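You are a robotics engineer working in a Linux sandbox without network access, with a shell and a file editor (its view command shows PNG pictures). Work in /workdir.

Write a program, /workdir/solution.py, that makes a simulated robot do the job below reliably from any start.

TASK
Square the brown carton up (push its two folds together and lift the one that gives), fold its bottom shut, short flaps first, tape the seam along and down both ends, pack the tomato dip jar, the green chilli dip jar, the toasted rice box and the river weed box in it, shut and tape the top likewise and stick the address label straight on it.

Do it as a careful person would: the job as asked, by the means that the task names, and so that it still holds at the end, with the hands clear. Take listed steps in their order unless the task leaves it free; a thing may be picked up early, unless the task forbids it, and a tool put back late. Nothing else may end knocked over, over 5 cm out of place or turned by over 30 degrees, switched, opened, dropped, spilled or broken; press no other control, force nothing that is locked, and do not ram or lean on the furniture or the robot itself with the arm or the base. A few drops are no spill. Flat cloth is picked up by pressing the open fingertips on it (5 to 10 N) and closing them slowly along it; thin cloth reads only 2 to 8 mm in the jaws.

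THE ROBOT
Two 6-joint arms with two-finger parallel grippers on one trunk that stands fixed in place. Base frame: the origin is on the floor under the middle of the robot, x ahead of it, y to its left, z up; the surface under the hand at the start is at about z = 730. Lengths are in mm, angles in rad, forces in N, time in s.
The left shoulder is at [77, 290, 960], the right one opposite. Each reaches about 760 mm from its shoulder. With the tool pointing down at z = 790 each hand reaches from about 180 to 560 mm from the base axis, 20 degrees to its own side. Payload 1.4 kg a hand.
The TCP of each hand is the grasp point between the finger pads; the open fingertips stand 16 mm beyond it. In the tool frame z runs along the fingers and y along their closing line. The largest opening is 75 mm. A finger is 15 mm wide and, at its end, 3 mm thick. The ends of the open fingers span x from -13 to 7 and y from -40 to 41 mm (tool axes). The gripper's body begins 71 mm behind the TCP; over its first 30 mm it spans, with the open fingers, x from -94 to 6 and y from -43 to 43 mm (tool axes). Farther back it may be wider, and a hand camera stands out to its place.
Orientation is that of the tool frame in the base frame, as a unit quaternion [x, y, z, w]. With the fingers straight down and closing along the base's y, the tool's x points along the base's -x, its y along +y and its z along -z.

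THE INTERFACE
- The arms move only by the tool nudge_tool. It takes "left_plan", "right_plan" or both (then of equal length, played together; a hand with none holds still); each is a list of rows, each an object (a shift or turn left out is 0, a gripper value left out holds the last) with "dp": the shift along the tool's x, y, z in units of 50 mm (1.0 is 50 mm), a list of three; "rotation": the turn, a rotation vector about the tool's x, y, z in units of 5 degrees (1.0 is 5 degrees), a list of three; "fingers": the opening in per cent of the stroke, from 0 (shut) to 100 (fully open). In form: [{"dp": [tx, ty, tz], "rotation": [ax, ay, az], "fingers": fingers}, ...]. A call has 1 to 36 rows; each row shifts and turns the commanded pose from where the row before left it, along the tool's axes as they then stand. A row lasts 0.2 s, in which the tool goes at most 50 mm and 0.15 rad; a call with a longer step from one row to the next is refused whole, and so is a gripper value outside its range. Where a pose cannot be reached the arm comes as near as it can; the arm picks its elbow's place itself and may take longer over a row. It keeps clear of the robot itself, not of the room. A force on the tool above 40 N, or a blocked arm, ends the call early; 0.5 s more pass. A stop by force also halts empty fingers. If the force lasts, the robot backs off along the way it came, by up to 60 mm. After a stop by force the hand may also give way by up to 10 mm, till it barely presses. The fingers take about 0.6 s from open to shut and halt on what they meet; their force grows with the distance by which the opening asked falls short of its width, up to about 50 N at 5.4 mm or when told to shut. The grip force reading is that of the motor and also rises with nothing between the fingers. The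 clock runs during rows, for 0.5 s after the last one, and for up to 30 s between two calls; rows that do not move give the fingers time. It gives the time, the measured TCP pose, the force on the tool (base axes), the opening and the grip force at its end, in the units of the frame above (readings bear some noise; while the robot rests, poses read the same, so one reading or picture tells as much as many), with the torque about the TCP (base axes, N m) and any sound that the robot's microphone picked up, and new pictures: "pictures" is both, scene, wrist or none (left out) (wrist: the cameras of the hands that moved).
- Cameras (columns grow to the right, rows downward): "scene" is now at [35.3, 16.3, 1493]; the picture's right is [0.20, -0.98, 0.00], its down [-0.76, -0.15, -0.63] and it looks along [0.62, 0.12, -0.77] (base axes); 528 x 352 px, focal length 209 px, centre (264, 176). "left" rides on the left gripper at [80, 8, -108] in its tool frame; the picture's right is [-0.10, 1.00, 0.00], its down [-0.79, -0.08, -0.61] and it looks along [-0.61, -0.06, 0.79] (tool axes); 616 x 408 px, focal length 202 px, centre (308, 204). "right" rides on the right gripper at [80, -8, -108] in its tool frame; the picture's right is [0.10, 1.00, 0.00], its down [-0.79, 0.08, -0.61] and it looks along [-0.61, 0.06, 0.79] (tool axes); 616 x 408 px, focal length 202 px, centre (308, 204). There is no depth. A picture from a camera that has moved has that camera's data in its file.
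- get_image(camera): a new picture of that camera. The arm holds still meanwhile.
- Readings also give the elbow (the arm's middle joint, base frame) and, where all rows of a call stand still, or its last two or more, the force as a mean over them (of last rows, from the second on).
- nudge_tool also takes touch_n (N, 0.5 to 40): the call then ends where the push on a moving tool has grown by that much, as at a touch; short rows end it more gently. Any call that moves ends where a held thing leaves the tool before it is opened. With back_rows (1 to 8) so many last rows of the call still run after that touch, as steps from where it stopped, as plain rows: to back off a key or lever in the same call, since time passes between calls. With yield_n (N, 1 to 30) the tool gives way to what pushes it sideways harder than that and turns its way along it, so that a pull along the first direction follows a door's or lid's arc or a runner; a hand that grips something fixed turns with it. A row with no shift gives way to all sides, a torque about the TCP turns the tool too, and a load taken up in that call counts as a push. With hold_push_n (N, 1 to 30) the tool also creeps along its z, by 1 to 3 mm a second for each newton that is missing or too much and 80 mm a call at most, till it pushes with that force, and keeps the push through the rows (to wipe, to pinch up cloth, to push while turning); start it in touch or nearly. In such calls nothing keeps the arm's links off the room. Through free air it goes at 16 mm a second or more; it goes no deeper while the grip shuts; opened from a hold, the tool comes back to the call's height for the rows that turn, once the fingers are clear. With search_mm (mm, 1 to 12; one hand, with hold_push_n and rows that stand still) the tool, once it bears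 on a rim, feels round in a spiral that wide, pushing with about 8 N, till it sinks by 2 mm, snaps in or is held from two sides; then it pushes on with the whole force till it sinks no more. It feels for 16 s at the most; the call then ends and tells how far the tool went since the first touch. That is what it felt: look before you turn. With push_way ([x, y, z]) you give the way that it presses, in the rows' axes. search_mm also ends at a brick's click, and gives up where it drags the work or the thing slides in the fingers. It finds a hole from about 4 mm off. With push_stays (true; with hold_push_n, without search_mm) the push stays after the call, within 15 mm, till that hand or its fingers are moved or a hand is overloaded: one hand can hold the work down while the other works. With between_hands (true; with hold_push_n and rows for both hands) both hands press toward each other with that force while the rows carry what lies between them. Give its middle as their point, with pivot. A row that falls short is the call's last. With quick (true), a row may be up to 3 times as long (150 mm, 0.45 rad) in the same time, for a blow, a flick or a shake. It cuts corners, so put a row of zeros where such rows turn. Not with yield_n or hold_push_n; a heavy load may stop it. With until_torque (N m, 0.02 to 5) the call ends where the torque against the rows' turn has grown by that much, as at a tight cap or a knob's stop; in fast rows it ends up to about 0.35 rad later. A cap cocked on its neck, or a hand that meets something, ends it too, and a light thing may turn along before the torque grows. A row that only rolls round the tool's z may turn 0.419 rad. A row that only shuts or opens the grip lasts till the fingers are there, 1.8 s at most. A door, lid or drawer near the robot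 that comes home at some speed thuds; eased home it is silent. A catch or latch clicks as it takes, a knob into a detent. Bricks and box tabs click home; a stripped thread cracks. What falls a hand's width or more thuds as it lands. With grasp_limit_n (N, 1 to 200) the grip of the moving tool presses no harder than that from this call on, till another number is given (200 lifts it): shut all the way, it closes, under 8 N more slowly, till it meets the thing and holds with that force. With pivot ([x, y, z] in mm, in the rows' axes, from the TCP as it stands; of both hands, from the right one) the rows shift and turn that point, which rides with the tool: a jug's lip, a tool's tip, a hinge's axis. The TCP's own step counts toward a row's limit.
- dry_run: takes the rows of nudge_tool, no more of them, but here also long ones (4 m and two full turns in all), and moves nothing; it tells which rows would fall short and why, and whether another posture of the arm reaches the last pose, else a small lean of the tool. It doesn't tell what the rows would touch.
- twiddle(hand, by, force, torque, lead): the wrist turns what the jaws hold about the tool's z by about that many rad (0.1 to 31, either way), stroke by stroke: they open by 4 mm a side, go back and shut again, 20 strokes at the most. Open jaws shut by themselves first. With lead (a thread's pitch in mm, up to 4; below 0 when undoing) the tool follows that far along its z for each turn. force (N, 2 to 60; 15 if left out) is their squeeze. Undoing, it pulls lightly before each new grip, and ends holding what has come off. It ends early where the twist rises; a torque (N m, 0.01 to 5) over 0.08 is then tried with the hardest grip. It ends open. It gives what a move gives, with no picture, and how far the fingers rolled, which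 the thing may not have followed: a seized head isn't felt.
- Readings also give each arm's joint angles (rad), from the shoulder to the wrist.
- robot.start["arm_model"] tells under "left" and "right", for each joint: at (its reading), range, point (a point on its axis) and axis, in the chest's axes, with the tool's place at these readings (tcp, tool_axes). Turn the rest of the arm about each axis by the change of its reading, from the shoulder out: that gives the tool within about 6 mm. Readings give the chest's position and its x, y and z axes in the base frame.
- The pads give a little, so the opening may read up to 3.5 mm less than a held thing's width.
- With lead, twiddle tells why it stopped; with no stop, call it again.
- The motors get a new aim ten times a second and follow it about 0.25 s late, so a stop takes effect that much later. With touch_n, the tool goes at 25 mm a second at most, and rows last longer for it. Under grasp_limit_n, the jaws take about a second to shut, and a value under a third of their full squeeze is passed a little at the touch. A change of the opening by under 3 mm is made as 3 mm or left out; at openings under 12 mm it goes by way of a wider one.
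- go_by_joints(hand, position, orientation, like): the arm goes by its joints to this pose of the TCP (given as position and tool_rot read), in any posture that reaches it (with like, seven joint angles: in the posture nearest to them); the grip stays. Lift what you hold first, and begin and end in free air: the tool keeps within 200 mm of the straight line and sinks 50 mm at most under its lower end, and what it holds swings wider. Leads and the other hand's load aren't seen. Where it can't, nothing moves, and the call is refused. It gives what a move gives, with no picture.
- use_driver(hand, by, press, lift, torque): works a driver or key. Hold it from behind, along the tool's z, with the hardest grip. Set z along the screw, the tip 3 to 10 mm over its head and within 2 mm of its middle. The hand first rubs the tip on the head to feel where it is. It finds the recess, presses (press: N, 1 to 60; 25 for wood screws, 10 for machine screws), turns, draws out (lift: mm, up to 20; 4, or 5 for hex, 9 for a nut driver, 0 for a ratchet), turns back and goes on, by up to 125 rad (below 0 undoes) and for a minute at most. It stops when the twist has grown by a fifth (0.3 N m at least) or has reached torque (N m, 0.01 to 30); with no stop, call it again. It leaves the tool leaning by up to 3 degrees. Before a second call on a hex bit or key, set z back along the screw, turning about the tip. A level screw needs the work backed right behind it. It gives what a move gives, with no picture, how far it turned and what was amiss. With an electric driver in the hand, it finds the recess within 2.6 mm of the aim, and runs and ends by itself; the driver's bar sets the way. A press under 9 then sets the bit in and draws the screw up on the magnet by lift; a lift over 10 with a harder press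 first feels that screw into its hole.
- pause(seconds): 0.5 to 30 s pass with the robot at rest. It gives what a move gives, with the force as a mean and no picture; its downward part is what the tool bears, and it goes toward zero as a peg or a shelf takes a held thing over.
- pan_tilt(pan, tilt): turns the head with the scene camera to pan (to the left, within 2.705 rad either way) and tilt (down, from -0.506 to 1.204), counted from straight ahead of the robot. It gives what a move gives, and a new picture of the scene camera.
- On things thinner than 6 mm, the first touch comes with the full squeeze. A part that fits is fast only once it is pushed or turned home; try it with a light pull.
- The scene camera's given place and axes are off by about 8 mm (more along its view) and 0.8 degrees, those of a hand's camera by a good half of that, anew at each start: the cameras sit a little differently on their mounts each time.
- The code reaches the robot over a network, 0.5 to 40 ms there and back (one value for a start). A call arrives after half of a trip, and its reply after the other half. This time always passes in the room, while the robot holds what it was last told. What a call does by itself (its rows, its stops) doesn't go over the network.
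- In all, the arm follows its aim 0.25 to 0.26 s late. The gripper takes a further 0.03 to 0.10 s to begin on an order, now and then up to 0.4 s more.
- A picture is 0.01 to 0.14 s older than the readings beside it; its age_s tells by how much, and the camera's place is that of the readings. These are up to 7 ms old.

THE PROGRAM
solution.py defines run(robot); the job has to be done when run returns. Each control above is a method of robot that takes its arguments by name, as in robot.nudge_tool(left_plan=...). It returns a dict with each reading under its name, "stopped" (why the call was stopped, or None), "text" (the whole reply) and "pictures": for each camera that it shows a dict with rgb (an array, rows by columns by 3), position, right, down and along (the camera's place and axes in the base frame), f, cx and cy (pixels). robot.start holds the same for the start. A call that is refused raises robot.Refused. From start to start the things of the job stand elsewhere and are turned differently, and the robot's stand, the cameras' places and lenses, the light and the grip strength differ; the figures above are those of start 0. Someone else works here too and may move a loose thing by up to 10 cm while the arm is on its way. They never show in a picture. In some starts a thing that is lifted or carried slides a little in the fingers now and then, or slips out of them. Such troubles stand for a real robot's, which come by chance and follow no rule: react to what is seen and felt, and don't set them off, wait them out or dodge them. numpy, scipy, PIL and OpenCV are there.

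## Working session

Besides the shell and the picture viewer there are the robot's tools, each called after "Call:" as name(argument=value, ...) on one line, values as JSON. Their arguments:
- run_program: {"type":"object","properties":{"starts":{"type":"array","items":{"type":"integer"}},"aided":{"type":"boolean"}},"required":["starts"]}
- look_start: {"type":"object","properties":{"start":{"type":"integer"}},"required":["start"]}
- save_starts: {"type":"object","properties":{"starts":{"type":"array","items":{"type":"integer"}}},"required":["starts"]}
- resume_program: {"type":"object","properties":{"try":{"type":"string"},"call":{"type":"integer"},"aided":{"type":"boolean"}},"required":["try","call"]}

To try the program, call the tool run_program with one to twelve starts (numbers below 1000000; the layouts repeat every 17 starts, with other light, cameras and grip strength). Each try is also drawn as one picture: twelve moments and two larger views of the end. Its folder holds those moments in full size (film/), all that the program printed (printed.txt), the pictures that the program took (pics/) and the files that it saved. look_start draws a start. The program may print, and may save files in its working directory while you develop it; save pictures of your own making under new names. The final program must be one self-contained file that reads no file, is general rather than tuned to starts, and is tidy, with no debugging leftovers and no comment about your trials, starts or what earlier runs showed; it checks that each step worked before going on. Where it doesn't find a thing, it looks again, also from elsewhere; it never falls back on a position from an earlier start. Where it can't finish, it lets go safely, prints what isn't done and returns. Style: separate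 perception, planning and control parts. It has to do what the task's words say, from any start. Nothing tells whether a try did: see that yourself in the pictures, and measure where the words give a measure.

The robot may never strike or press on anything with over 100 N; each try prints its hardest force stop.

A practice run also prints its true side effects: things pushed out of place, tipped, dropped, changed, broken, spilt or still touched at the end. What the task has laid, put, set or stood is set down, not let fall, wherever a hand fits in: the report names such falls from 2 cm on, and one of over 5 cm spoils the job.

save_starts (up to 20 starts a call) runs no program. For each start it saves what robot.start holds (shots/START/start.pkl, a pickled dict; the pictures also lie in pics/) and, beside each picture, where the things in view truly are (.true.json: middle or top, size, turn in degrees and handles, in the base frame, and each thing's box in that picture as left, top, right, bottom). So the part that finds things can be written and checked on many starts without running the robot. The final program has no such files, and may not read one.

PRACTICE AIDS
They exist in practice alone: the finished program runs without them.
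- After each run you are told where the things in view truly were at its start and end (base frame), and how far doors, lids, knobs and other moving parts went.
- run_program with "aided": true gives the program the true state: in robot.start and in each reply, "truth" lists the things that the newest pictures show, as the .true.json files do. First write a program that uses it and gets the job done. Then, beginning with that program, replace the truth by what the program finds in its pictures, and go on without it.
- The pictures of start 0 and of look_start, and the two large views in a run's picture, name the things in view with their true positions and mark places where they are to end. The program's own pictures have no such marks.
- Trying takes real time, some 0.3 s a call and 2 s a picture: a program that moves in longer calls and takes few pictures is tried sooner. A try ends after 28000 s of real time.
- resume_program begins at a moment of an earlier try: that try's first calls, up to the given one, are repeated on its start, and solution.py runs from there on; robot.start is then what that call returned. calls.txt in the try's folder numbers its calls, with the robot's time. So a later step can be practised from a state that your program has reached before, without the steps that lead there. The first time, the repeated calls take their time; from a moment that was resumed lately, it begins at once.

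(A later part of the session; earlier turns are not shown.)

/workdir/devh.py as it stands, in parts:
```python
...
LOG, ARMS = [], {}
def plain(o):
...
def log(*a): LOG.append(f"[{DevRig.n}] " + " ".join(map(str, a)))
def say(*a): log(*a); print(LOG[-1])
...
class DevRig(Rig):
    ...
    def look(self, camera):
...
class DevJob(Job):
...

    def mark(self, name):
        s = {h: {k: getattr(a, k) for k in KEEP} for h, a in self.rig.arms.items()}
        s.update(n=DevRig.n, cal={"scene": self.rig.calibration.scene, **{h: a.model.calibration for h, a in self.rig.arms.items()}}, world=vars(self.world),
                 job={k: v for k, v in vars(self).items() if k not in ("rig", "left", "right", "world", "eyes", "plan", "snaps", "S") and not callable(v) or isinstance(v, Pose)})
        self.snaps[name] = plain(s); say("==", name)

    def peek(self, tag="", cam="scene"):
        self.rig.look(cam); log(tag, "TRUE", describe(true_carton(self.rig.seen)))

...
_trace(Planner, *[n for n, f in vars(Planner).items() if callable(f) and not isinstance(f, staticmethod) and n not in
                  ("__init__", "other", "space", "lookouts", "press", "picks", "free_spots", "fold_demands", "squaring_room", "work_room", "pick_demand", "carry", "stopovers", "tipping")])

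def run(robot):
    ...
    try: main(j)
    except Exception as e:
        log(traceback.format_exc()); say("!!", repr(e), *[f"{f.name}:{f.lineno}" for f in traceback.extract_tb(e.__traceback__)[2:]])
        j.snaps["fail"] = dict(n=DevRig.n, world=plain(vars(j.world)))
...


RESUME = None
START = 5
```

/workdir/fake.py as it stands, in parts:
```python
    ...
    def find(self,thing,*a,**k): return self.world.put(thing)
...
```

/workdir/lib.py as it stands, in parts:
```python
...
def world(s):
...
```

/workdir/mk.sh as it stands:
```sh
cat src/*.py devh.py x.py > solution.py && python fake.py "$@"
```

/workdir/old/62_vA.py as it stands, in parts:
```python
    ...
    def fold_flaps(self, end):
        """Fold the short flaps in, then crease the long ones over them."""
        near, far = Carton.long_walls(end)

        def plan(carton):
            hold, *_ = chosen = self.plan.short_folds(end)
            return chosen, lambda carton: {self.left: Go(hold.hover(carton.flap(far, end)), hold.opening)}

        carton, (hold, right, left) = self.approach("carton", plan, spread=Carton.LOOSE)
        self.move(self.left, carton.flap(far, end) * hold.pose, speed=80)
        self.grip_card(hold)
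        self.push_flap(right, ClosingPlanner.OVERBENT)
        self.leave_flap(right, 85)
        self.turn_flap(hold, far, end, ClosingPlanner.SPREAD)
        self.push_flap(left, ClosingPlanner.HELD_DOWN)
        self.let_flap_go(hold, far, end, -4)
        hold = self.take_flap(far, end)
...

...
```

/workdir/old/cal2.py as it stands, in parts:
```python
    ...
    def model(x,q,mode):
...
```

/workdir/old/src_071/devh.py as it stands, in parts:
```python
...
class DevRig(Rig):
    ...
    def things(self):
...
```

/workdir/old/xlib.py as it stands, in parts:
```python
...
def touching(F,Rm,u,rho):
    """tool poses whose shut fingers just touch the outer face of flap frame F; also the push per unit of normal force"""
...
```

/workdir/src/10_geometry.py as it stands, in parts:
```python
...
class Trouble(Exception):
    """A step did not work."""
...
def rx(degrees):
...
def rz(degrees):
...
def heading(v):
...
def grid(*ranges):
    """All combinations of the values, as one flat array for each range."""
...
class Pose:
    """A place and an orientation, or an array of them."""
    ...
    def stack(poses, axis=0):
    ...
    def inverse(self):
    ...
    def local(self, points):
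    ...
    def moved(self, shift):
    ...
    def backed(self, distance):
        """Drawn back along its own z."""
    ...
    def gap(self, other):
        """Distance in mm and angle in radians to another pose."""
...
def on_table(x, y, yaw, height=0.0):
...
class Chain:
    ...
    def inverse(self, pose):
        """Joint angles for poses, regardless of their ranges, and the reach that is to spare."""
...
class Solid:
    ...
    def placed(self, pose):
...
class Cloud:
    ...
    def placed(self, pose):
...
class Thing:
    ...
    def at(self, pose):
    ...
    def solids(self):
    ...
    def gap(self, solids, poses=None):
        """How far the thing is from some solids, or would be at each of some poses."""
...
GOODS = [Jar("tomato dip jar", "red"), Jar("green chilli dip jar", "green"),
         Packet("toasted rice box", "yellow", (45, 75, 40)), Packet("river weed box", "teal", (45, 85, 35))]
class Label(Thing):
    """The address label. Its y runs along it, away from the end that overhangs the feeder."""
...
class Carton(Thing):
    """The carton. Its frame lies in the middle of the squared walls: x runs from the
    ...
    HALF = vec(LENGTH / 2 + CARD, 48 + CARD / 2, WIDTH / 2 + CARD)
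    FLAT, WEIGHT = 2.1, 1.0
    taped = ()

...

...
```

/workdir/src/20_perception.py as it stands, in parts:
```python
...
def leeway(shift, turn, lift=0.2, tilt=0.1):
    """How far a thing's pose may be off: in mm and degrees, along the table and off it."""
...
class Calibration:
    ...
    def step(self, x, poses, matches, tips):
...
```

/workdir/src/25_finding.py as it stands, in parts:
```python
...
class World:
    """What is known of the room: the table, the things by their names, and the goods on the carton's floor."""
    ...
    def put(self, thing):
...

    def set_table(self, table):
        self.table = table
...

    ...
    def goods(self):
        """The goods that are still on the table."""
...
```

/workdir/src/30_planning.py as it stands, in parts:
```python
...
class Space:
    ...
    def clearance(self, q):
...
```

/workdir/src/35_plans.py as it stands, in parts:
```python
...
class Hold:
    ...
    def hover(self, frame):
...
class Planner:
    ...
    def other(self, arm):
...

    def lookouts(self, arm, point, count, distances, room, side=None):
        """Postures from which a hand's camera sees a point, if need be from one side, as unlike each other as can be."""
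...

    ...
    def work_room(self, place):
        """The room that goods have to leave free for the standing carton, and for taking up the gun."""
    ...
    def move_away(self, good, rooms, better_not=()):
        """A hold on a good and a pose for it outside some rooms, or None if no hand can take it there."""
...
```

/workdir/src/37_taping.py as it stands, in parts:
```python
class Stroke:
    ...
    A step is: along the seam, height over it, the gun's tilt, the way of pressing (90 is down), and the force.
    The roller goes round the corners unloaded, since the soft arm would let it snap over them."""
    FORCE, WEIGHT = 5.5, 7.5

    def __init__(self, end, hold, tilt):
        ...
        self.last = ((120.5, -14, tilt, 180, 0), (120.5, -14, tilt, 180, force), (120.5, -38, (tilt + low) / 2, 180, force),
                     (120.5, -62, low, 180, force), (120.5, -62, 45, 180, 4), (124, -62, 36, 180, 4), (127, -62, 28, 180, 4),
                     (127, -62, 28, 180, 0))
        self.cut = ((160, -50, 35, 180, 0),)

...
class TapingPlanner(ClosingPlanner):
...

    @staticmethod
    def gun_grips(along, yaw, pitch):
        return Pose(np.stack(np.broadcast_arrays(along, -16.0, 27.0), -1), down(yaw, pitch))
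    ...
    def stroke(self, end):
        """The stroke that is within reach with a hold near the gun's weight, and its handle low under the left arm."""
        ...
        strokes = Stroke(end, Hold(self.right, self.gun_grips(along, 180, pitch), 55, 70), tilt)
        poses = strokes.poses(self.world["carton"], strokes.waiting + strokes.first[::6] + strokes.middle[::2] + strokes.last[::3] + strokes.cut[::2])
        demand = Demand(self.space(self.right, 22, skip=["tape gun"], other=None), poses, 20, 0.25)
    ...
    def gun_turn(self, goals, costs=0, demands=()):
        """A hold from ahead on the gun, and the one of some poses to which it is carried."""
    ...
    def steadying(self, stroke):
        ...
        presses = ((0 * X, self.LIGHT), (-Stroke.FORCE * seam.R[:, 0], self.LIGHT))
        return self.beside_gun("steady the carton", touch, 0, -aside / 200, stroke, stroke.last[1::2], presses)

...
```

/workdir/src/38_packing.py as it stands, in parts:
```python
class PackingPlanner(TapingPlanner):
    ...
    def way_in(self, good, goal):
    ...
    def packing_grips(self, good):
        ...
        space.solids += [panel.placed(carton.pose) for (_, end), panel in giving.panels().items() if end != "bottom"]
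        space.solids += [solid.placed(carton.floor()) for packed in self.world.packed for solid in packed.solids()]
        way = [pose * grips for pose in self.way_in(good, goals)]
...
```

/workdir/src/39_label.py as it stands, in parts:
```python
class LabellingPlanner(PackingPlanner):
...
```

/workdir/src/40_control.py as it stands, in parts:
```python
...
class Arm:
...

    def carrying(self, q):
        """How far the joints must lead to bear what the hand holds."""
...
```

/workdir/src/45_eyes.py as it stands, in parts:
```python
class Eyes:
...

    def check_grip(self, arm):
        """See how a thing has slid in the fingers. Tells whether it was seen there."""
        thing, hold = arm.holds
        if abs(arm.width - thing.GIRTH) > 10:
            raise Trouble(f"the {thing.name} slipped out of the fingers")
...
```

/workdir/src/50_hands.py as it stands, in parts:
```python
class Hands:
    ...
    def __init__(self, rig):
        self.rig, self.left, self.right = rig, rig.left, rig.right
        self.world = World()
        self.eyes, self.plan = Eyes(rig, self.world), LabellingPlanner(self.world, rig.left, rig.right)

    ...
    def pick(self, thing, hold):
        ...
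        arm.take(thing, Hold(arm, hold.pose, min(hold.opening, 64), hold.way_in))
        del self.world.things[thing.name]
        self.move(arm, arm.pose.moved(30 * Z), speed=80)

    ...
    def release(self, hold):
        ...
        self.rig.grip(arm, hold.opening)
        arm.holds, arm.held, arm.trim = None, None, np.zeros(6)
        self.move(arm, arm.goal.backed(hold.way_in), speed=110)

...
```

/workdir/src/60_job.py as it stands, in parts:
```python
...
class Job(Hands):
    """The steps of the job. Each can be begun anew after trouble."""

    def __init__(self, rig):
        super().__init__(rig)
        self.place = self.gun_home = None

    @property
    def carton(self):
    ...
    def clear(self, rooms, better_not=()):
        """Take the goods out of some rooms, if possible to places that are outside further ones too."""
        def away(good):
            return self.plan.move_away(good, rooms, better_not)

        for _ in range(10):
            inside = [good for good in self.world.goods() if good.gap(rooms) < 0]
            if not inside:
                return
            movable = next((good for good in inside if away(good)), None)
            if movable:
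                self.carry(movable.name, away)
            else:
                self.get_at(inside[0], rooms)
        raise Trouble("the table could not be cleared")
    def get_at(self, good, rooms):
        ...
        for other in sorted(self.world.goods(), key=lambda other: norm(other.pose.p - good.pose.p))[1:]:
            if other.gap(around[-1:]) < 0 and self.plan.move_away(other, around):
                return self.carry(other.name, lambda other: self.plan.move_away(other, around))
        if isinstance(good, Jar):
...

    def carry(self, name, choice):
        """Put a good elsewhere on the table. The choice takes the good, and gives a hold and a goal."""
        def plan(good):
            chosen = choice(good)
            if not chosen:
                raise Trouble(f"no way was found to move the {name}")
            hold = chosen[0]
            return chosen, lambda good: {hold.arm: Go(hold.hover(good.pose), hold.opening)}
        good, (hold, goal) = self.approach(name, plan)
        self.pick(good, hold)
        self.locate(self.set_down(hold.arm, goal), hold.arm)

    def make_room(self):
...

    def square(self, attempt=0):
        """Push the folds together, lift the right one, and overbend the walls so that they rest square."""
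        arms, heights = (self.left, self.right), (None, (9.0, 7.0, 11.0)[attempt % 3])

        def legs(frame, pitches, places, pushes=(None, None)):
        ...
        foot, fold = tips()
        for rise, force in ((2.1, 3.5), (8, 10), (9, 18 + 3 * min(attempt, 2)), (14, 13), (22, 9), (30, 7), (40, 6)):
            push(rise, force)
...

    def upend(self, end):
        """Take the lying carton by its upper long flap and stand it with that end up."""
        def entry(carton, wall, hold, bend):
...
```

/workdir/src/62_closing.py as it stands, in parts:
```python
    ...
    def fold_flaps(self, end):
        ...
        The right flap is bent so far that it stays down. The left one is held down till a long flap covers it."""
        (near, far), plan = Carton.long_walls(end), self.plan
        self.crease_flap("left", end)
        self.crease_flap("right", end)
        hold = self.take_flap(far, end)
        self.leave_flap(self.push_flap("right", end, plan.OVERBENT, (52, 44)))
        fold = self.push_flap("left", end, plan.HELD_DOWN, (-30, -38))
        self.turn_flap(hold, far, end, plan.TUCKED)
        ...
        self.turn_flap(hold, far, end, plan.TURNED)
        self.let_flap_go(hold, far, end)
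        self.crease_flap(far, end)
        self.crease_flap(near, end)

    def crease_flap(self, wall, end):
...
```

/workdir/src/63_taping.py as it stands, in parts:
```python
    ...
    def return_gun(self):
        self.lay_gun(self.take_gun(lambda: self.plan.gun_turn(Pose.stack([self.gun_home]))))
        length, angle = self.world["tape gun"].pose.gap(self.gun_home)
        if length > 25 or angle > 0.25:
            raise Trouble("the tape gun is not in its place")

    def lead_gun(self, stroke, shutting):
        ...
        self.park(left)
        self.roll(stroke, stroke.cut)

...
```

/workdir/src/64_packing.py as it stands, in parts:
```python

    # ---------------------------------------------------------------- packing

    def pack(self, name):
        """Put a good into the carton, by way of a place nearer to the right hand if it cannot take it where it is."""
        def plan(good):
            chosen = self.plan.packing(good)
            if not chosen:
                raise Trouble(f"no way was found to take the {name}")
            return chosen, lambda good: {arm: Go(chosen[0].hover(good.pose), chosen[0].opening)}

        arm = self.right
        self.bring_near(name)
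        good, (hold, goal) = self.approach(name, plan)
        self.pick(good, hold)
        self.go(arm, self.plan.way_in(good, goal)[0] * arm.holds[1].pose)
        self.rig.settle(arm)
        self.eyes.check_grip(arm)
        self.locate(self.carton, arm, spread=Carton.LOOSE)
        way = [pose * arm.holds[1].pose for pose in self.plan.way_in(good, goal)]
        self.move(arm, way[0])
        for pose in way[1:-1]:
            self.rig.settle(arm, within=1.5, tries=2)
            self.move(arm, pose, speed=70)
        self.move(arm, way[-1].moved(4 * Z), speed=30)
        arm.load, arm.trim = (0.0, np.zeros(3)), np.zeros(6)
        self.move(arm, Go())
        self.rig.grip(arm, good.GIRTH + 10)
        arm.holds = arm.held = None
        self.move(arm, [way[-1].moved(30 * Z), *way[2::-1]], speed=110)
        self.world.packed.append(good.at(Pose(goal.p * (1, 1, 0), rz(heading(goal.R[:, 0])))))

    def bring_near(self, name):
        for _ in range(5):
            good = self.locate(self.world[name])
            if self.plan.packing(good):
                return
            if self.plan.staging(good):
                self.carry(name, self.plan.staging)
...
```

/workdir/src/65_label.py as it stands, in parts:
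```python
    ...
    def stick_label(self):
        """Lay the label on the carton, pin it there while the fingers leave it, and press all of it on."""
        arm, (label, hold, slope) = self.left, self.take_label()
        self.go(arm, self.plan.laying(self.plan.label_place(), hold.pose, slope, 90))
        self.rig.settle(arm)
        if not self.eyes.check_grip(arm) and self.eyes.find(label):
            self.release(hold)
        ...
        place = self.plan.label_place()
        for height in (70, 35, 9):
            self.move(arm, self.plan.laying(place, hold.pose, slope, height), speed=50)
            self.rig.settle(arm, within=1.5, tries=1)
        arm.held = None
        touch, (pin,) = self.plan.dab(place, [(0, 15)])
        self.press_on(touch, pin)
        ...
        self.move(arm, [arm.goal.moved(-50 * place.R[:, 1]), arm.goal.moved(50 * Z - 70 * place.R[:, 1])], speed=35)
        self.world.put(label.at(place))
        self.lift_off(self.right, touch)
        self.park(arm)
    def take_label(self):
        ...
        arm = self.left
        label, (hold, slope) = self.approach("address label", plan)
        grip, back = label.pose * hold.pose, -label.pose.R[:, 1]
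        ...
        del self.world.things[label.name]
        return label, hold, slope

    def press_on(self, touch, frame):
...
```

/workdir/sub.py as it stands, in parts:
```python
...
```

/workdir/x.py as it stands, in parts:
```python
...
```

```bash
cd /workdir && sed -n '/^class Space/,/^class Demand/p' src/30_planning.py | sed -n 1,112p; grep -n "def share" -B1 -A12 src/20_perception.py;  grep -n "def sees" -A12 src/20_perception.py; sed -n '/^class Fit/,$p' src/20_perception.py | head -48; sed -n '/^class Thing/,/^class Gripped/p' src/10_geometry.py; grep -n "^GOODS" -A3 src/10_geometry.py
```

```text
class Space:
    """The room as one arm finds it.

    The whole arm keeps off the solids, and off the balls of the other arm. The first
    few balls of the fingers, and what the hand holds, may touch what is near."""
    BODY = [Solid(Pose((-20, 0, 868)), (390, 1000, 56)), Solid(Pose((0, 0, 1200)), (80, 80, 620), True)]

    def __init__(self, model, opening, solids, near=(), other=None, held=None, free_balls=TIP_BALLS):
        self.model, self.opening, self.other, self.held = model, opening, other, held
        self.solids, self.near, self.free_balls = [*self.BODY, *solids], list(near), free_balls

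    def balls(self, q):
        return body_balls(self.model, q, self.opening, self.held)

    def clearance(self, q):
        centres, radii = self.balls(q)
        least = distance_to(self.solids, centres, radii)
        if self.near:
            rest = np.r_[self.free_balls:len(hand_balls(0)), -len(ARM_RADII):0]
            least = np.minimum(least, distance_to(self.near, centres[..., rest, :], radii[rest]))
        if self.other is not None:
            least = np.minimum(least, distance_between((centres, radii), self.other) - 10)
        return least

    def passable(self, a, b, floor):
        count = 2 + int(np.abs((b - a) * vec(500, 500, 400, 260, 200, 110)).sum() / 22)
        q = np.linspace(a, b, count)
        return (self.clearance(q) >= floor(q)).all()

    def route(self, start, goal):
        """Joint waypoints from start to goal through free air, with room to spare if there is any."""
        try:
            return self.route_with(18.0, start, goal)
        except Trouble:
            return self.route_with(6.0, start, goal)

    def route_with(self, margin, start, goal):
        ends = np.array([start, goal])
        places, slack = self.model.forward(ends), np.minimum(self.clearance(ends), margin) - 1.5

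        def floor(q):
            length, angle = places.gap(self.model.forward(q)[:, None])
            return np.minimum(margin, (slack + 0.1 * (length + 100 * angle)).min(1))

        if self.passable(start, goal, floor):
            return [goal]
        outs, ins = self.escapes(start, floor), self.escapes(goal, floor)
        ways = sorted(([start, a, b, goal] for a in outs for b in ins), key=lambda way: norm(np.diff(way, axis=0)).sum())
        for way in ways:
            if self.passable(way[1], way[2], floor):
                return self.shortened(way, floor)
        way = self.grow_trees(*[max(side, key=lambda q: self.clearance(q)) for side in (outs, ins)], floor)
        return self.shortened([start, *way, goal], floor)

    def escapes(self, q, floor):
        """A posture itself, and those that are freely reached from it by backing and rising."""
        pose = self.model.forward(q)
        back, up = vec((0, 60, 40, 0, 60, 0), (70, 0, 70, 140, 140, 220))
        joints, margin = self.model.inverse(pose.backed(back[:, None]).moved(up[:, None] * Z))
        return [q] + [other for other in joints[margin > 0.03] if self.passable(q, other, floor)]

    def grow_trees(self, start, goal, floor):
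        trees, random = [([start], [None]), ([goal], [None])], np.random.default_rng(0)
        low = np.maximum(np.minimum(start, goal) - 0.9, self.model.chain.low + 0.1)
        high = np.minimum(np.maximum(start, goal) + 0.9, self.model.chain.high - 0.1)

        def extend(tree, target, step):
            nodes, parents = tree
            i = int(np.argmin(norm(np.array(nodes) - target)))
            q = nodes[i] + (target - nodes[i]) * min(1, step / (norm(target - nodes[i]) + 1e-9))
            if not self.passable(nodes[i], q, floor):
                return False
            nodes.append(q)
            parents.append(i)
            return True

        def branch(tree):
            i, way = len(tree[0]) - 1, []
            while i is not None:
                way.append(tree[0][i])
                i = tree[1][i]
            return way

        for n in range(600):
            one, other = trees[n % 2], trees[1 - n % 2]
            target = random.uniform(low, high)
            if n % 4 < 2:
                target = np.clip(random.normal(one[0][random.integers(len(one[0]))], 0.25), low, high)
            if extend(one, target, 0.4) and extend(other, one[0][-1], 9):
                return branch(trees[0])[::-1] + branch(trees[1])[1:]
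        raise Trouble("no free way for the arm was found")

    def shortened(self, way, floor):
        short, i = [], 0
        while i < len(way) - 1:
            i = next(j for j in range(len(way) - 1, i, -1) if j == i + 1 or self.passable(way[i], way[j], floor))
            short.append(way[i])
        return short


class Demand:
83-
84:    def share(self, points, *paints):
85-        """The part of some points that shows a paint, and the part of them that is in sight."""
86-        seen = self.sees(points)
87-        values = self.sample(self.likeness(*paints), self.project(points[seen])[0], 0)
88-        return (float((values > 0.5).mean()) if seen.any() else 0.0), float(seen.mean())
89-
90-
91-def derivative(function, values, h=1e-4):
92-    """The derivatives of an array function, one for each value along the first axis."""
93-    at = function(values)
94-    return np.array([(function(values + h * e) - at) / h for e in np.eye(len(values))]).reshape(-1, *at.shape)
95-
96-
70:    def sees(self, points, border=4):
71-        """Whether points lie in the picture with no screen and no part of the robot before them."""
72-        pixels, depth = self.project(points)
73-        free = (depth > 25) & (np.abs(pixels - self.centre) < self.centre - border).all(-1)
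74-        rays, balls = points - self.pose.p, self.blockers[:, :3] - self.pose.p
75-        free &= self.pose.p[0] + rays[..., 0] * np.clip(
76-            (self.pose.p[2] - PLATE_TOP) / np.maximum(-rays[..., 2], 1), 0, 1) > PLATE_FRONT + 4
77-        for screen in self.screens:
78-            free &= ~screen.hides(self.pose.p, points)
79-        along = unit(rays) @ balls.T
80-        aside = np.sqrt(np.maximum((balls ** 2).sum(1) - along ** 2, 0))
81-        hidden = (aside < self.blockers[:, 3] + 2) & (along > 0) & (along < norm(rays)[..., None] + 5)
82-        return free & ~hidden[..., norm(balls) > self.blockers[:, 3] + 15].any(-1)
class Fit:
    """A thing, changed till its silhouette lies on the edges in some views.

    The spread tells how far each of its values may be off, and the reach how far (mm)
    edges are sought at first. Each view's camera may give a little, too."""
    VIEW_SPREAD = leeway(1.0, 0.2, 1.0, 0.2)

    def __init__(self, views, thing, spread, reach, view_spread=VIEW_SPREAD):
        count = len(spread)
        prior = np.diag(1 / np.concatenate([spread, *[view_spread] * len(views)]) ** 2)
        x = np.zeros(len(prior))
        for reach in [*np.geomspace(reach, 4, 2 + int(3 * np.log(reach / 4))), 4]:
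            bodies = thing.changed(x[:count]).bodies()
            motions = derivative(lambda change: np.vstack(thing.changed(change).bodies()), x[:count])
            self.sightings, J = [], []
            for i, view in enumerate(views):
                own = slice(count + 6 * i, count + 6 * i + 6)
                sighting = Sighting(view, twisted(view.pose, x[own]), bodies, thing.paints, reach)
                rows = np.zeros((len(sighting.points), len(x)))
                rows[:, :count] = (sighting.blend @ motions * sighting.gradients(
                    sighting.pose, sighting.points)).sum(-1).T
                rows[:, own] = sighting.by_camera(sighting.pose, sighting.points)
                self.sightings.append(sighting)
                J.append(rows)
            x, errors, self.information = self.solve(x, np.vstack(J), prior, reach)
        self.change, self.cameras = x[:count], x[count:].reshape(-1, 6)
        self.thing = thing.changed(self.change)
        for sighting, own in zip(self.sightings, np.split(errors, np.cumsum([len(rows) for rows in J]))):
            sighting.good = sighting.found & (np.abs(own) < 1 + 1.2 * sighting.scale)
        self.count = sum(sighting.good.sum() for sighting in self.sightings)
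        self.quality = self.count / (len(errors) + 3)

    def solve(self, x, J, prior, reach):
        shifts, found, scale = (np.concatenate([getattr(sighting, name) for sighting in self.sightings])
                                for name in ("shifts", "found", "scale"))
        width = 0.4 + scale * reach / 6
        step = np.zeros(len(x))
        for loose in (4, 2, 1, 1):
            weights = found / (1 + ((J @ step - shifts) / (loose * width)) ** 2) ** 1.5 / (2 * width ** 2)
            information = J.T @ (J * weights[:, None]) + prior
            step = np.linalg.solve(information, J.T @ (weights * shifts) - prior @ x)
        return x + step, J @ step - shifts, information

    def doubt(self):
        """How far each value may still be off."""
        return np.sqrt(np.diag(np.linalg.inv(self.information)))[:len(self.change)]


class Thing:
    """A rigid thing: the solids that fill it, and those (marks) that show its paints."""
    PRINT, SQUEEZE, GIRTH = 0.0, 200.0, 45.0
    WEIGHT, BALANCE = 0.0, np.zeros(3)
    SLIP = vec(6, 0.5, 6, *np.radians([0.5, 5, 0.5]))

    def __init__(self, name, shape, paints=(), marks=None, turns=range(0, 180, 15)):
        self.name, self.shape, self.paints, self.turns = name, shape, paints, turns
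        self.marks, self.pose = marks or shape, on_table(0, 0, 0)

    def at(self, pose):
        other = copy.copy(self)
        other.pose = pose
        return other

    def changed(self, change):
        return self.at(twisted(self.pose, change))

    def bodies(self):
        return [self.pose(mark.vertices()) for mark in self.marks]

    def solids(self):
        return [solid.placed(self.pose) for solid in self.shape]

    def balls(self, frame):
        """Balls that stand in for the thing, in the frame of the hand that carries it."""
        return np.vstack([solid.placed(frame.inverse()).balls(24) for solid in self.solids()])

    def gap(self, solids, poses=None):
        """How far the thing is from some solids, or would be at each of some poses."""
        balls = np.vstack([solid.balls(36) for solid in self.shape])
        poses = self.pose if poses is None else poses[:, None]
        return (distance(solids, poses(balls[:, :3])) - balls[:, 3]).min(-1) - 5


class Gripped(Thing):
449:GOODS = [Jar("tomato dip jar", "red"), Jar("green chilli dip jar", "green"),
450-         Packet("toasted rice box", "yellow", (45, 75, 40)), Packet("river weed box", "teal", (45, 85, 35))]
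451-
452-
```

```bash
cd /workdir && cat > /tmp/e.py <<'E'
from sub import sub
sub('37','(124, -62, 36, 180, 4), (127, -62, 28, 180, 4),\n                     (127, -62, 28, 180, 0))','(125, -62, 33, 180, 4), (125, -62, 33, 180, 0))')
sub('37','self.cut = ((160, -50, 35, 180, 0),)','self.leaving = ((160, -50, 35, 180, 0),)')
sub('37','strokes.last[::3] + strokes.cut[::2]','strokes.last[::3] + strokes.leaving')
sub('37','stroke, stroke.last[1::2], presses)','stroke, stroke.last[::3], presses)')
sub('37','The roller goes round the corners unloaded, since the soft arm would let it snap over them."""','The roller goes round the corners unloaded, since the soft arm would let it snap over them.\n    At the end the gun tilts till its blade cuts the tape."""')
sub('63','stroke.cut)','stroke.leaving)')
sub('60','''        def away(good):
            return self.plan.move_away(good, rooms, better_not)

        for _ in range(10):
            inside = [good for good in self.world.goods() if good.gap(rooms) < 0]
            if not inside:
                return
            movable = next((good for good in inside if away(good)), None)
            if movable:
                self.carry(movable.name, away)
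            else:
                self.get_at(inside[0], rooms)''','''        self.eyes.refresh()
        for _ in range(10):
            inside = [good for good in self.world.goods() if good.gap(rooms) < 0]
            if not inside:
                return
            if not any(self.carry(good, self.plan.move_away, rooms, better_not) for good in inside):
                self.get_at(inside[0], rooms)''')
sub('60','''            if other.gap(around[-1:]) < 0 and self.plan.move_away(other, around):
                return self.carry(other.name, lambda other: self.plan.move_away(other, around))''','''            if other.gap(around[-1:]) < 0 and self.carry(other, self.plan.move_away, around):
                return''')
sub('60','''    def carry(self, name, choice):
        """Put a good elsewhere on the table. The choice takes the good, and gives a hold and a goal."""
        def plan(good):
            chosen = choice(good)
            if not chosen:
                raise Trouble(f"no way was found to move the {name}")
            hold = chosen[0]
            return chosen, lambda good: {hold.arm: Go(hold.hover(good.pose), hold.opening)}
        good, (hold, goal) = self.approach(name, plan)
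        self.pick(good, hold)
        self.locate(self.set_down(hold.arm, goal), hold.arm)
''','''    def fetch(self, good, choice, *details):
        """Pick a good up with the hold that a choice gives for it. Returns its hand and its goal, or None if there is no choice."""
        def plan(now):
            chosen = first if now is good else choice(now, *details)
            if not chosen:
                raise Trouble(f"no way was found to take the {good.name}")
            return chosen, lambda now: {chosen[0].arm: Go(chosen[0].hover(now.pose), chosen[0].opening)}

        first = choice(good, *details)
        if not first:
            return None
        seen, (hold, goal) = self.approach(good.name, plan)
        self.pick(seen, hold)
        return hold.arm, goal

    def carry(self, good, choice, *details):
        """Put a good elsewhere on the table. Tells whether the choice gave a way to do so."""
        fetched = self.fetch(good, choice, *details)
        return fetched and self.locate(self.set_down(*fetched), fetched[0])
''')
sub('60','''    def square(self, attempt=0):
        """Push the folds together, lift the right one, and overbend the walls so that they rest square."""
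        arms, heights = (self.left, self.right), (None, (9.0, 7.0, 11.0)[attempt % 3])
''','''    def square_up(self):
        if self.carton.shear < 70:
            self.make_room()
            self.square()

    def square(self):
        """Push the folds together, lift the right one, and overbend the walls so that they rest square."""
        arms, heights = (self.left, self.right), (None, (9.0, 7.0, 11.0)[self.attempt % 3])
''')
sub('60','min(attempt, 2)','min(self.attempt, 2)')
sub('60','''        self.place = self.gun_home = None
''','''        self.place = self.gun_home = None
        self.attempt = 0
''')
sub('60','''    def upend(self, end):
        """Take''','''    def set_up(self, end):
        """Stand the carton at the work place with an end up."""
        for _ in range(5):
            upward = self.carton.pose.R[2, 1] * Carton.ENDS[end]
            if upward > 0.7:
                return self.bring_to_place(end)
            if upward < -0.7:
                self.tip_over()
            else:
                self.upend(end)
        raise Trouble(f"the carton does not stand with its {end} up")

    def upend(self, end):
        """Take''')
sub('62','''        (near, far), plan = Carton.long_walls(end), self.plan
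        self.crease_flap("left", end)
        self.crease_flap("right", end)
        hold = self.take_flap(far, end)
        self.leave_flap(self.push_flap("right", end, plan.OVERBENT, (52, 44)))
        fold''','''        near, far = Carton.long_walls(end)
        if self.carton.flaps[far, end] < 20 or self.carton.flaps["left", end] < 66:
            self.fold_short_flaps(far, end)
        self.crease_flap(far, end)
        self.crease_flap(near, end)

    def fold_short_flaps(self, far, end):
        plan = self.plan
        self.crease_flap("left", end)
        self.crease_flap("right", end)
        hold = self.take_flap(far, end)
        if self.carton.flaps["right", end] < 72:
            self.leave_flap(self.push_flap("right", end, plan.OVERBENT, (52, 44)))
        fold''')
sub('62','''        self.let_flap_go(hold, far, end)
        self.crease_flap(far, end)
        self.crease_flap(near, end)
''','''        self.let_flap_go(hold, far, end)
''')
open('src/64_packing.py','w').write('''
    # ---------------------------------------------------------------- packing

    def pack(self, name):
        """Put a good into the carton, by way of a place nearer to the right hand if it cannot take it where it is."""
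        good = self.locate(self.world[name])
        for _ in range(6):
            if self.carton.contains(good):
                return self.world.pack(good)
            fetched = self.fetch(good, self.plan.packing)
            if fetched:
                self.put_in(*fetched)
            elif not self.carry(good, self.plan.staging):
                self.get_at(good, self.plan.work_room(self.place))
            good = self.world[name]
        raise Trouble(f"the {name} is not in the carton")

    def put_in(self, arm, goal):
        """Lower the good that a hand holds to its goal on the carton's floor, and look at it there."""
        good, hold = arm.holds
        self.go(arm, self.plan.way_in(good, goal)[0] * hold.pose)
        self.rig.settle(arm)
        self.eyes.check_grip(arm)
        floor = self.locate(self.carton, arm, spread=Carton.LOOSE).floor()
        way = [pose * hold.pose for pose in self.plan.way_in(good, goal)]
        self.move(arm, way[0])
        for pose in way[1:-1]:
            self.rig.settle(arm, within=1.5, tries=2)
            self.move(arm, pose, speed=70)
        self.move(arm, way[-1].moved(4 * Z), speed=30)
        arm.unload()
        self.move(arm, Go())
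        self.rig.grip(arm, good.GIRTH + 10)
        arm.holds = arm.held = None
        self.move(arm, [way[-1].moved(30 * Z), *way[2::-1]], speed=110)
        self.locate(self.world.put(good.at(floor * Pose(goal.p * (1, 1, 0), rz(heading(goal.R[:, 0]))))), arm)
''')
sub('38','''[solid.placed(carton.floor()) for packed in self.world.packed for solid in packed.solids()]''','''[solid.placed(carton.floor()) for packed in self.world.packed for solid in packed.solids()]''')
sub('25','''    def set_table(self, table):''','''    def pack(self, good):
        del self.things[good.name]
        self.packed.append(good.at(self["carton"].floor().inverse() * good.pose))

    def set_table(self, table):''')
sub('10','''    @staticmethod
    def long_walls(end):''','''    def contains(self, good):
        return bool((np.abs(self.floor().local(good.pose.p)[:2]) < self.HALF[::2] - 10).all())

    def tumbled(self):
        """The ways in which the squared carton may rest after it has rolled over its long edges."""
        place = on_table(*self.pose.p[:2], heading(self.pose.R[:, 0]))
        ends = [self.HALF[1] if self.flaps["front", end] > 45 else 123.5 for end in self.ENDS]
        return [self.at(place * Pose(height * Z, rx(angle)))
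                for angle, height in ((0, self.HALF[2]), (90, ends[0]), (180, self.HALF[2]), (-90, ends[1]))]

    @staticmethod
    def long_walls(end):''')
sub('40','''    def carrying(self, q):''','''    def unload(self):
        """Note that the held thing's weight rests on something else."""
        self.load, self.trim = (0.0, np.zeros(3)), np.zeros(6)

    @property
    def lost_hold(self):
        return self.holds is not None and abs(self.width - self.holds[0].GIRTH) > 10

    def carrying(self, q):''')
sub('50','''        arm.load, arm.trim = (0.0, np.zeros(3)), np.zeros(6)
''','''        arm.unload()
''')
sub('50','''        arm.holds, arm.held, arm.trim = None, None, np.zeros(6)
''','''        arm.holds = arm.held = None
        arm.unload()
''')
sub('50','''        del self.world.things[thing.name]
''','''        self.origins[thing.name] = self.world.things.pop(thing.name).pose
''')
sub('50','''        self.world = World()
''','''        self.world, self.origins = World(), {}
''')
sub('45','''        if abs(arm.width - thing.GIRTH) > 10:''','''        if arm.lost_hold:''')
sub('45','''    def check_grip(self, arm):''','''    def refresh(self):
        """Note which of the loose things that the scene camera sees have been moved."""
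        view = self.rig.look("scene")
        for name in ("tape gun", *[good.name for good in GOODS]):
            if name in self.world.things and not self.fit([view], self.world[name], leeway(3, 3), 8):
                self.world.put(self.search(view, self.world[name]) or self.world[name])

    def find_tumbled(self, carton):
        """The squared carton, however it has come to rest. Of equally good guesses, the least turned is taken."""
        view = self.screened([self.rig.look("scene")], carton.name)[0]
        fits = [search(view, guess, self.allowed(carton.name), range(-45, 46, 9)) for guess in carton.tumbled()]
        return max(filter(None, fits), key=lambda fit: fit.quality - carton.pose.gap(fit.thing.pose)[1] / 40, default=None)

    def check_grip(self, arm):''')
sub('35','''    def lookouts(''','''    def retreat(self, arm):
        """The pose to which a hand best draws back from whatever it may be touching."""
        back, up = grid((0, 40, 80), (0, 40, 80, 140))
        ends, space = arm.goal.backed(back[:, None]).moved(up[:, None] * Z), self.space(arm)
        q, margin = arm.model.inverse(Pose.stack([arm.goal.moved(part * (ends.p - arm.goal.p)) for part in (0.2, 0.5, 1)], 1))
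        return ends[np.argmax(np.minimum(space.clearance(q), 25).sum(1) - (back + up) / 50 - 1000 * (margin.min(1) < 0))]

    def lookouts(''')
sub('65','''        arm, (label, hold, slope) = self.left, self.take_label()
        self.go''','''        arm, label = self.left, self.world.things.get("address label")
        if label and self.carton.contains(label):
            return
        if label:
            self.take_label()
        hold, slope = arm.holds[1], self.slope
        self.go''')
sub('65','''        if not self.eyes.check_grip(arm) and self.eyes.find(label):''','''        if not self.eyes.check_grip(arm) and label and self.eyes.find(label):''')
sub('65','''        for height in (70, 35, 9):
            self.move(arm, self.plan.laying(place, hold.pose, slope, height), speed=50)
            self.rig.settle(arm, within=1.5, tries=1)
        arm.held = None
''','''        self.move(arm, self.plan.laying(place, hold.pose, slope, 70), speed=50)
        self.world.put(Label().at(place))
        for height in (35, 9):
            self.rig.settle(arm, within=1.5, tries=1)
            self.move(arm, self.plan.laying(place, hold.pose, slope, height), speed=50)
        self.rig.settle(arm, within=1.5, tries=1)
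        arm.held = None
''')
sub('65','''        self.world.put(label.at(place))
''','')
sub('65','''        label, (hold, slope) = self.approach("address label", plan)''','''        label, (hold, self.slope) = self.approach("address label", plan)''')
sub('65','''        return label, hold, slope
''','')
sub('60','self.place = self.gun_home = None','self.place = self.gun_home = self.slope = None')
sub('10','    FLAT, WEIGHT = 2.1, 1.0','    FLAT, WEIGHT, GIRTH = 2.1, 1.0, 3.0')
open('src/70_run.py','w').write('''
    # ---------------------------------------------------------------- the whole

    def steps(self):
        """What is to be done, in its order: the words for it, a method, and what that takes."""
        return [("find the things", self.survey),
                ("square the carton up", self.square_up),
                ("stand it bottom up", self.set_up, "bottom"),
                ("fold its bottom", self.fold_flaps, "bottom"),
                ("tape its bottom", self.tape, "bottom"),
                ("turn it over", self.set_up, "top"),
                *[(f"pack the {good.name}", self.pack, good.name) for good in GOODS],
                ("fold its top", self.fold_flaps, "top"),
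                ("tape its top", self.tape, "top"),
                ("lay the label on it", self.stick_label),
                ("press the label on", self.smooth_label)]

    def persist(self, words, method, *details):
        """Do a step, if need be in several attempts. Tells whether it is done."""
        for self.attempt in range(self.ATTEMPTS):
            try:
                method(*details)
                return True
            except Exception as trouble:
                print(f"Trouble with the step '{words}': {trouble}")
                self.recover()
        return False

    def recover(self):
        """Stop pushing, get both hands free and out of the way, and look at the table anew."""
        for remedy in (self.ease, self.free_hands, self.free_hands, self.look_anew):
            try:
                remedy()
            except Exception as trouble:
                print(f"Trouble in getting clear: {trouble}")

    def ease(self):
        self.move_all({arm: Go(arm.pose, push=0 * Z) for arm in (self.left, self.right)}, speed=80)

    def free_hands(self):
        """Put back what the hands have taken up, but for a label that is still to be laid, and park them."""
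        arms = (self.right, self.left)
        for arm in arms:
            thing = arm.holds and arm.holds[0]
            if thing and (arm.lost_hold or thing.name in self.world.things):
                self.rig.grip(arm, 24)
                arm.holds = arm.held = None
                arm.unload()
                self.world.things.setdefault(thing.name, thing.at(self.origins.get(thing.name)))
        for arm in arms:
            self.move(arm, self.plan.retreat(arm), speed=70)
        for arm in sorted(arms, key=lambda arm: arm.holds is not None):
            if arm.holds and arm.holds[0].name in self.origins:
                self.set_down(arm, self.origins[arm.holds[0].name])
            self.park(arm)

    def look_anew(self):
        if self.place is None:
            return
        if self.carton.shear > 70 and not self.world.packed and max(self.carton.flaps[wall, "top"] for wall in Carton.HINGE) < 30:
            fit = self.eyes.find_tumbled(self.carton)
            self.world.put(fit.thing if fit else self.carton)
        self.locate(self.carton, spread=Carton.LOOSE)
        self.eyes.refresh()

    def do(self):
        """Do the job. Returns the words for the steps that are not done."""
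        steps = self.steps()
        while steps and self.persist(*steps[0]):
            steps.pop(0)
        ending = [("put the tape gun back", self.return_gun), ("take the hands away", self.free_hands)]
        return [step[0] for step in steps] + [step[0] for step in ending if not self.persist(*step)]


def run(robot):
    undone = Job(Rig(robot)).do()
    print("Not done: " + "; ".join(undone) + "." if undone else "The carton is packed, taped and labelled.")
''')
sub('60','''    """The steps of the job. Each can be begun anew after trouble."""
''','''    """The steps of the job. Each can be begun anew after trouble."""
    ATTEMPTS = 4
''')
sub('63','''        self.lay_gun(self.take_gun(lambda: self.plan.gun_turn(Pose.stack([self.gun_home]))))
        length, angle = self.world["tape gun"].pose.gap(self.gun_home)
        if length > 25 or angle > 0.25:
            raise Trouble("the tape gun is not in its place")''','''        def at_home():
            return self.gun_home is None or np.all(np.less(self.world["tape gun"].pose.gap(self.gun_home), (25, 0.25)))

        if not at_home():
            self.lay_gun(self.take_gun(lambda: self.plan.gun_turn(Pose.stack([self.gun_home]))))
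        if not at_home():
            raise Trouble("the tape gun is not in its place")''')
E
python3 /tmp/e.py; cat fake.py | sed -n 28,60p
```

```text
            s.rep(); a=g['ARMS'][hand]; s.c[hand]=Pose(position,Rot.from_quat(orientation).as_matrix()); s.q[hand]=a.model.chain.inverse(s.c[hand])[0]; return s.rep()
        def __getattr__(s,n): return lambda **k: s.rep()
    def find(self,thing,*a,**k): return self.world.put(thing)
    def survey(j):
        W=pickle.load(open('/workdir/worlds.pkl','rb')); vars(j.world).update(g['unplain'](W[S%17 if S%17 in W else 5])); j.park(j.left,j.right)
        j.place=j.plan.work_place()
    g['Eyes'].find=find; g['Eyes'].check_grip=lambda *a:True; g['Eyes'].taped_share=lambda *a:1; g['Eyes'].fit=lambda self,v,t,*a:type('F',(),dict(thing=t)); g['Job'].survey=survey; g['FAKE']=True
    if 'fake_patches' in g: g['fake_patches']()
    o=io.StringIO(); t=time.time()
    with contextlib.redirect_stdout(o): g['run'](F())
    L=o.getvalue().strip().split('\n'); os.replace('log.txt',f'/tmp/fk/log{S}.txt'); os.replace('snaps.pkl',f'/tmp/fk/snaps{S}.pkl')
    print(S,f'{time.time()-t:.0f}s',*(L if 'v' in sys.argv else [l for l in L if '!!' in l] or ['ok',L[-1]]))
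for S in [int(a) for a in sys.argv[1:] if a.isdigit()] or (range(17) if 'all' in sys.argv else [None]): one(S)
```

```bash
cd /workdir && cat > /tmp/e.py <<'E'
s=open('devh.py').read()
s=s.replace('''    def peek(self''','''    MARKS = "survey square up1 fold1 tape1 up2 tomato chilli rice weed fold2 tape2 stuck label".split()

    def steps(self):
        steps = super().steps(); self._names = {s[0]: m for s, m in zip(steps, self.MARKS)}
        return steps[self.MARKS.index(RESUME[1]) + 1 if RESUME else 0:self.MARKS.index(STOP) + 1 if STOP else None]

    def persist(self, words, method, *details):
        def logged(*a):
            try: return method(*a)
            except Exception as e:
                log(traceback.format_exc()) if not isinstance(e, Trouble) else 0
                log("!!", self._names.get(words, words), repr(e)[:150], *[f"{f.name}:{f.lineno}" for f in traceback.extract_tb(e.__traceback__)[1:]])
                if self.attempt + 1 >= TRIES: raise SystemExit
                raise
        done = super().persist(words, logged, *details)
        if done and words in self._names: self.mark(self._names[words], False)
        return done

    def peek(self''')
s=s.replace('''    def mark(self, name):''','''    def mark(self, name, loud=True):''').replace('''self.snaps[name] = plain(s); say("==", name)''','''self.snaps[name] = plain(s); (say if loud else log)("==", name)''')
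s=s.replace('''"snaps", "S")''','''"snaps", "S", "_names")''')
s=s.replace('''    except Exception as e:
        log(traceback.format_exc()); say("!!"''','''    except SystemExit:
        print([l for l in LOG if "!!" in l][-1]); j.snaps["fail"] = dict(n=DevRig.n, world=plain(vars(j.world)))
    except Exception as e:
        log(traceback.format_exc()); say("!!"''')
s=s.replace('''RESUME = None
''','''def main(j): say("undone", j.do())


RESUME = STOP = None
TRIES = 9
''')
s=s.replace('"carry", "stopovers"','"carry", "retreat", "stopovers"')
open('devh.py','w').write(s)
s=open('fake.py').read()
s=s.replace("g['Job'].survey=survey;","g['Job'].survey=survey; g['Eyes'].refresh=lambda *a:0; g['Eyes'].find_tumbled=lambda *a:None; g['TRIES']=1;")
open('fake.py','w').write(s)
E
python3 /tmp/e.py; echo "" > x.py; sed -n 5,27p fake.py; ./mk.sh 5 2>&1 | tail -5
```

```text
def one(S):
    g={}; exec(src,g); Pose,Rot=g['Pose'],g['Rotation']; S=g['START']=g['START'] if S is None else S
    class F:
        class Refused(Exception): pass
        def __init__(s):
            s.start=pickle.load(open(f'/workdir/shots/{S%17}/start.pkl','rb')); s.r=dict(s.start,stopped=None,text='',truth=None)
        def rep(s):
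            r=dict(s.r)
            for h,a in g['ARMS'].items():
                q=s.q.setdefault(h,a.q_command); c=s.c.setdefault(h,a.command); q=q-s.lead.get(h,0)
                P=a.model.chain.forward(q); r[h+'_position']=P.p; r[h+'_tool_rot']=Rot.from_matrix(P.R).as_quat(); r[h+'_joint angles']=np.insert(q,2,0); r[h+'_grip_width']=s.w.setdefault(h,a.width)
            return r
        q,c,w,lead={},{},{},{}
        def nudge_tool(s,**k):
            s.rep(); fr=sys._getframe(); names=[]
            while fr: names.append(fr.f_code.co_name); ends=fr.f_locals['ends'] if fr.f_code.co_name=='play' and 'ends' in fr.f_locals else locals().get('ends'); fr=fr.f_back
            for h,a in g['ARMS'].items():
                for row in k.get(h+'_plan',[]):
                    s.c[h]=s.c[h]*Pose(np.array(row['dp'])*50,g['exp_rot'](np.radians(np.array(row['rotation'])*5))); s.q[h]=a.model.chain.inverse(s.c[h])[0]
                    if 'fingers' in row: s.w[h]=row['fingers']*.75 or (21.8 if 'take_gun' in names else 45 if 'pick' in names else 2.7 if 'grip_card' in names else s.w[h]*(a.holds is not None))
                if a in ends: s.lead[h]=(ends[a][3]+a.carrying(ends[a][2]))/1.13
            return s.rep()
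        def go_by_joints(s,hand,position,orientation,like):
5 22s ok calls 607
```

```bash
cd /workdir && grep "==\|!!\|undone" /tmp/fk/log5.txt | tr '\n' ' '; echo; (python fake.py 0 1 2 3 4 6 7 8 > /tmp/o1 2>&1 &) ; mkdir -p /tmp/w2 && cd /tmp/w2 && cp /workdir/solution.py /workdir/fake.py . && python fake.py 9 10 11 12 13 14 15 16 2>&1 | cut -c1-250; sleep 20; cat /tmp/o1 | cut -c1-250; head -5 /workdir/fake.py
```

```text
[4] == survey [59] == square [77] == up1 [135] == fold1 [238] == tape1 [265] == up2 [293] == tomato [309] == chilli [338] == rice [367] == weed [425] == fold2 [521] == tape2 [542] == stuck [593] == label [607] undone [] 
9 25s ok calls 609
10 22s [385] !! fold2 Trouble('no way was found to turn a long flap down') fold_flaps:2775 fold_short_flaps:2783 take_flap:2855 approach:2407 plan:2852 wrapped:3308 flap_turn:1752 choose:1281 best_of:1276
11 32s ok calls 638
12 5s [88] !! fold1 Trouble('no way was found to crease the left flap') fold_flaps:2775 fold_short_flaps:2781 crease_flap:2807 approach:2407 plan:2798 wrapped:3308 crease:1726 choose:1281 best_of:1276
13 22s ok calls 629
14 30s ok calls 643
15 5s [86] !! fold1 Trouble('no way was found to crease the left flap') fold_flaps:2775 fold_short_flaps:2781 crease_flap:2807 approach:2407 plan:2798 wrapped:3308 crease:1726 choose:1281 best_of:1276
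16 27s ok calls 650
0 30s ok calls 578
1 25s ok calls 610
2 9s [155] !! tape1 Trouble('no way was found to turn the tape gun') tape:2914 take_gun:2901 approach:2407 approach:2898 <lambda>:2914 gun_turn_for:1826 wrapped:3308 gun_turn:1816 best_of:1276
3 24s ok calls 622
4 28s ok calls 681
6 20s ok calls 582
7 30s ok calls 599
8 20s ok calls 628
"""kinematic stand-in with stub eyes: fake.py [starts] [v]; catches errors and unreachable poses before a real run"""
import pickle,os,numpy as np,sys,io,contextlib,time
os.makedirs('/tmp/fk',exist_ok=True); os.chdir('/tmp/fk')
src=compile(open('/workdir/solution.py').read(),'solution.py','exec')
def one(S):
```

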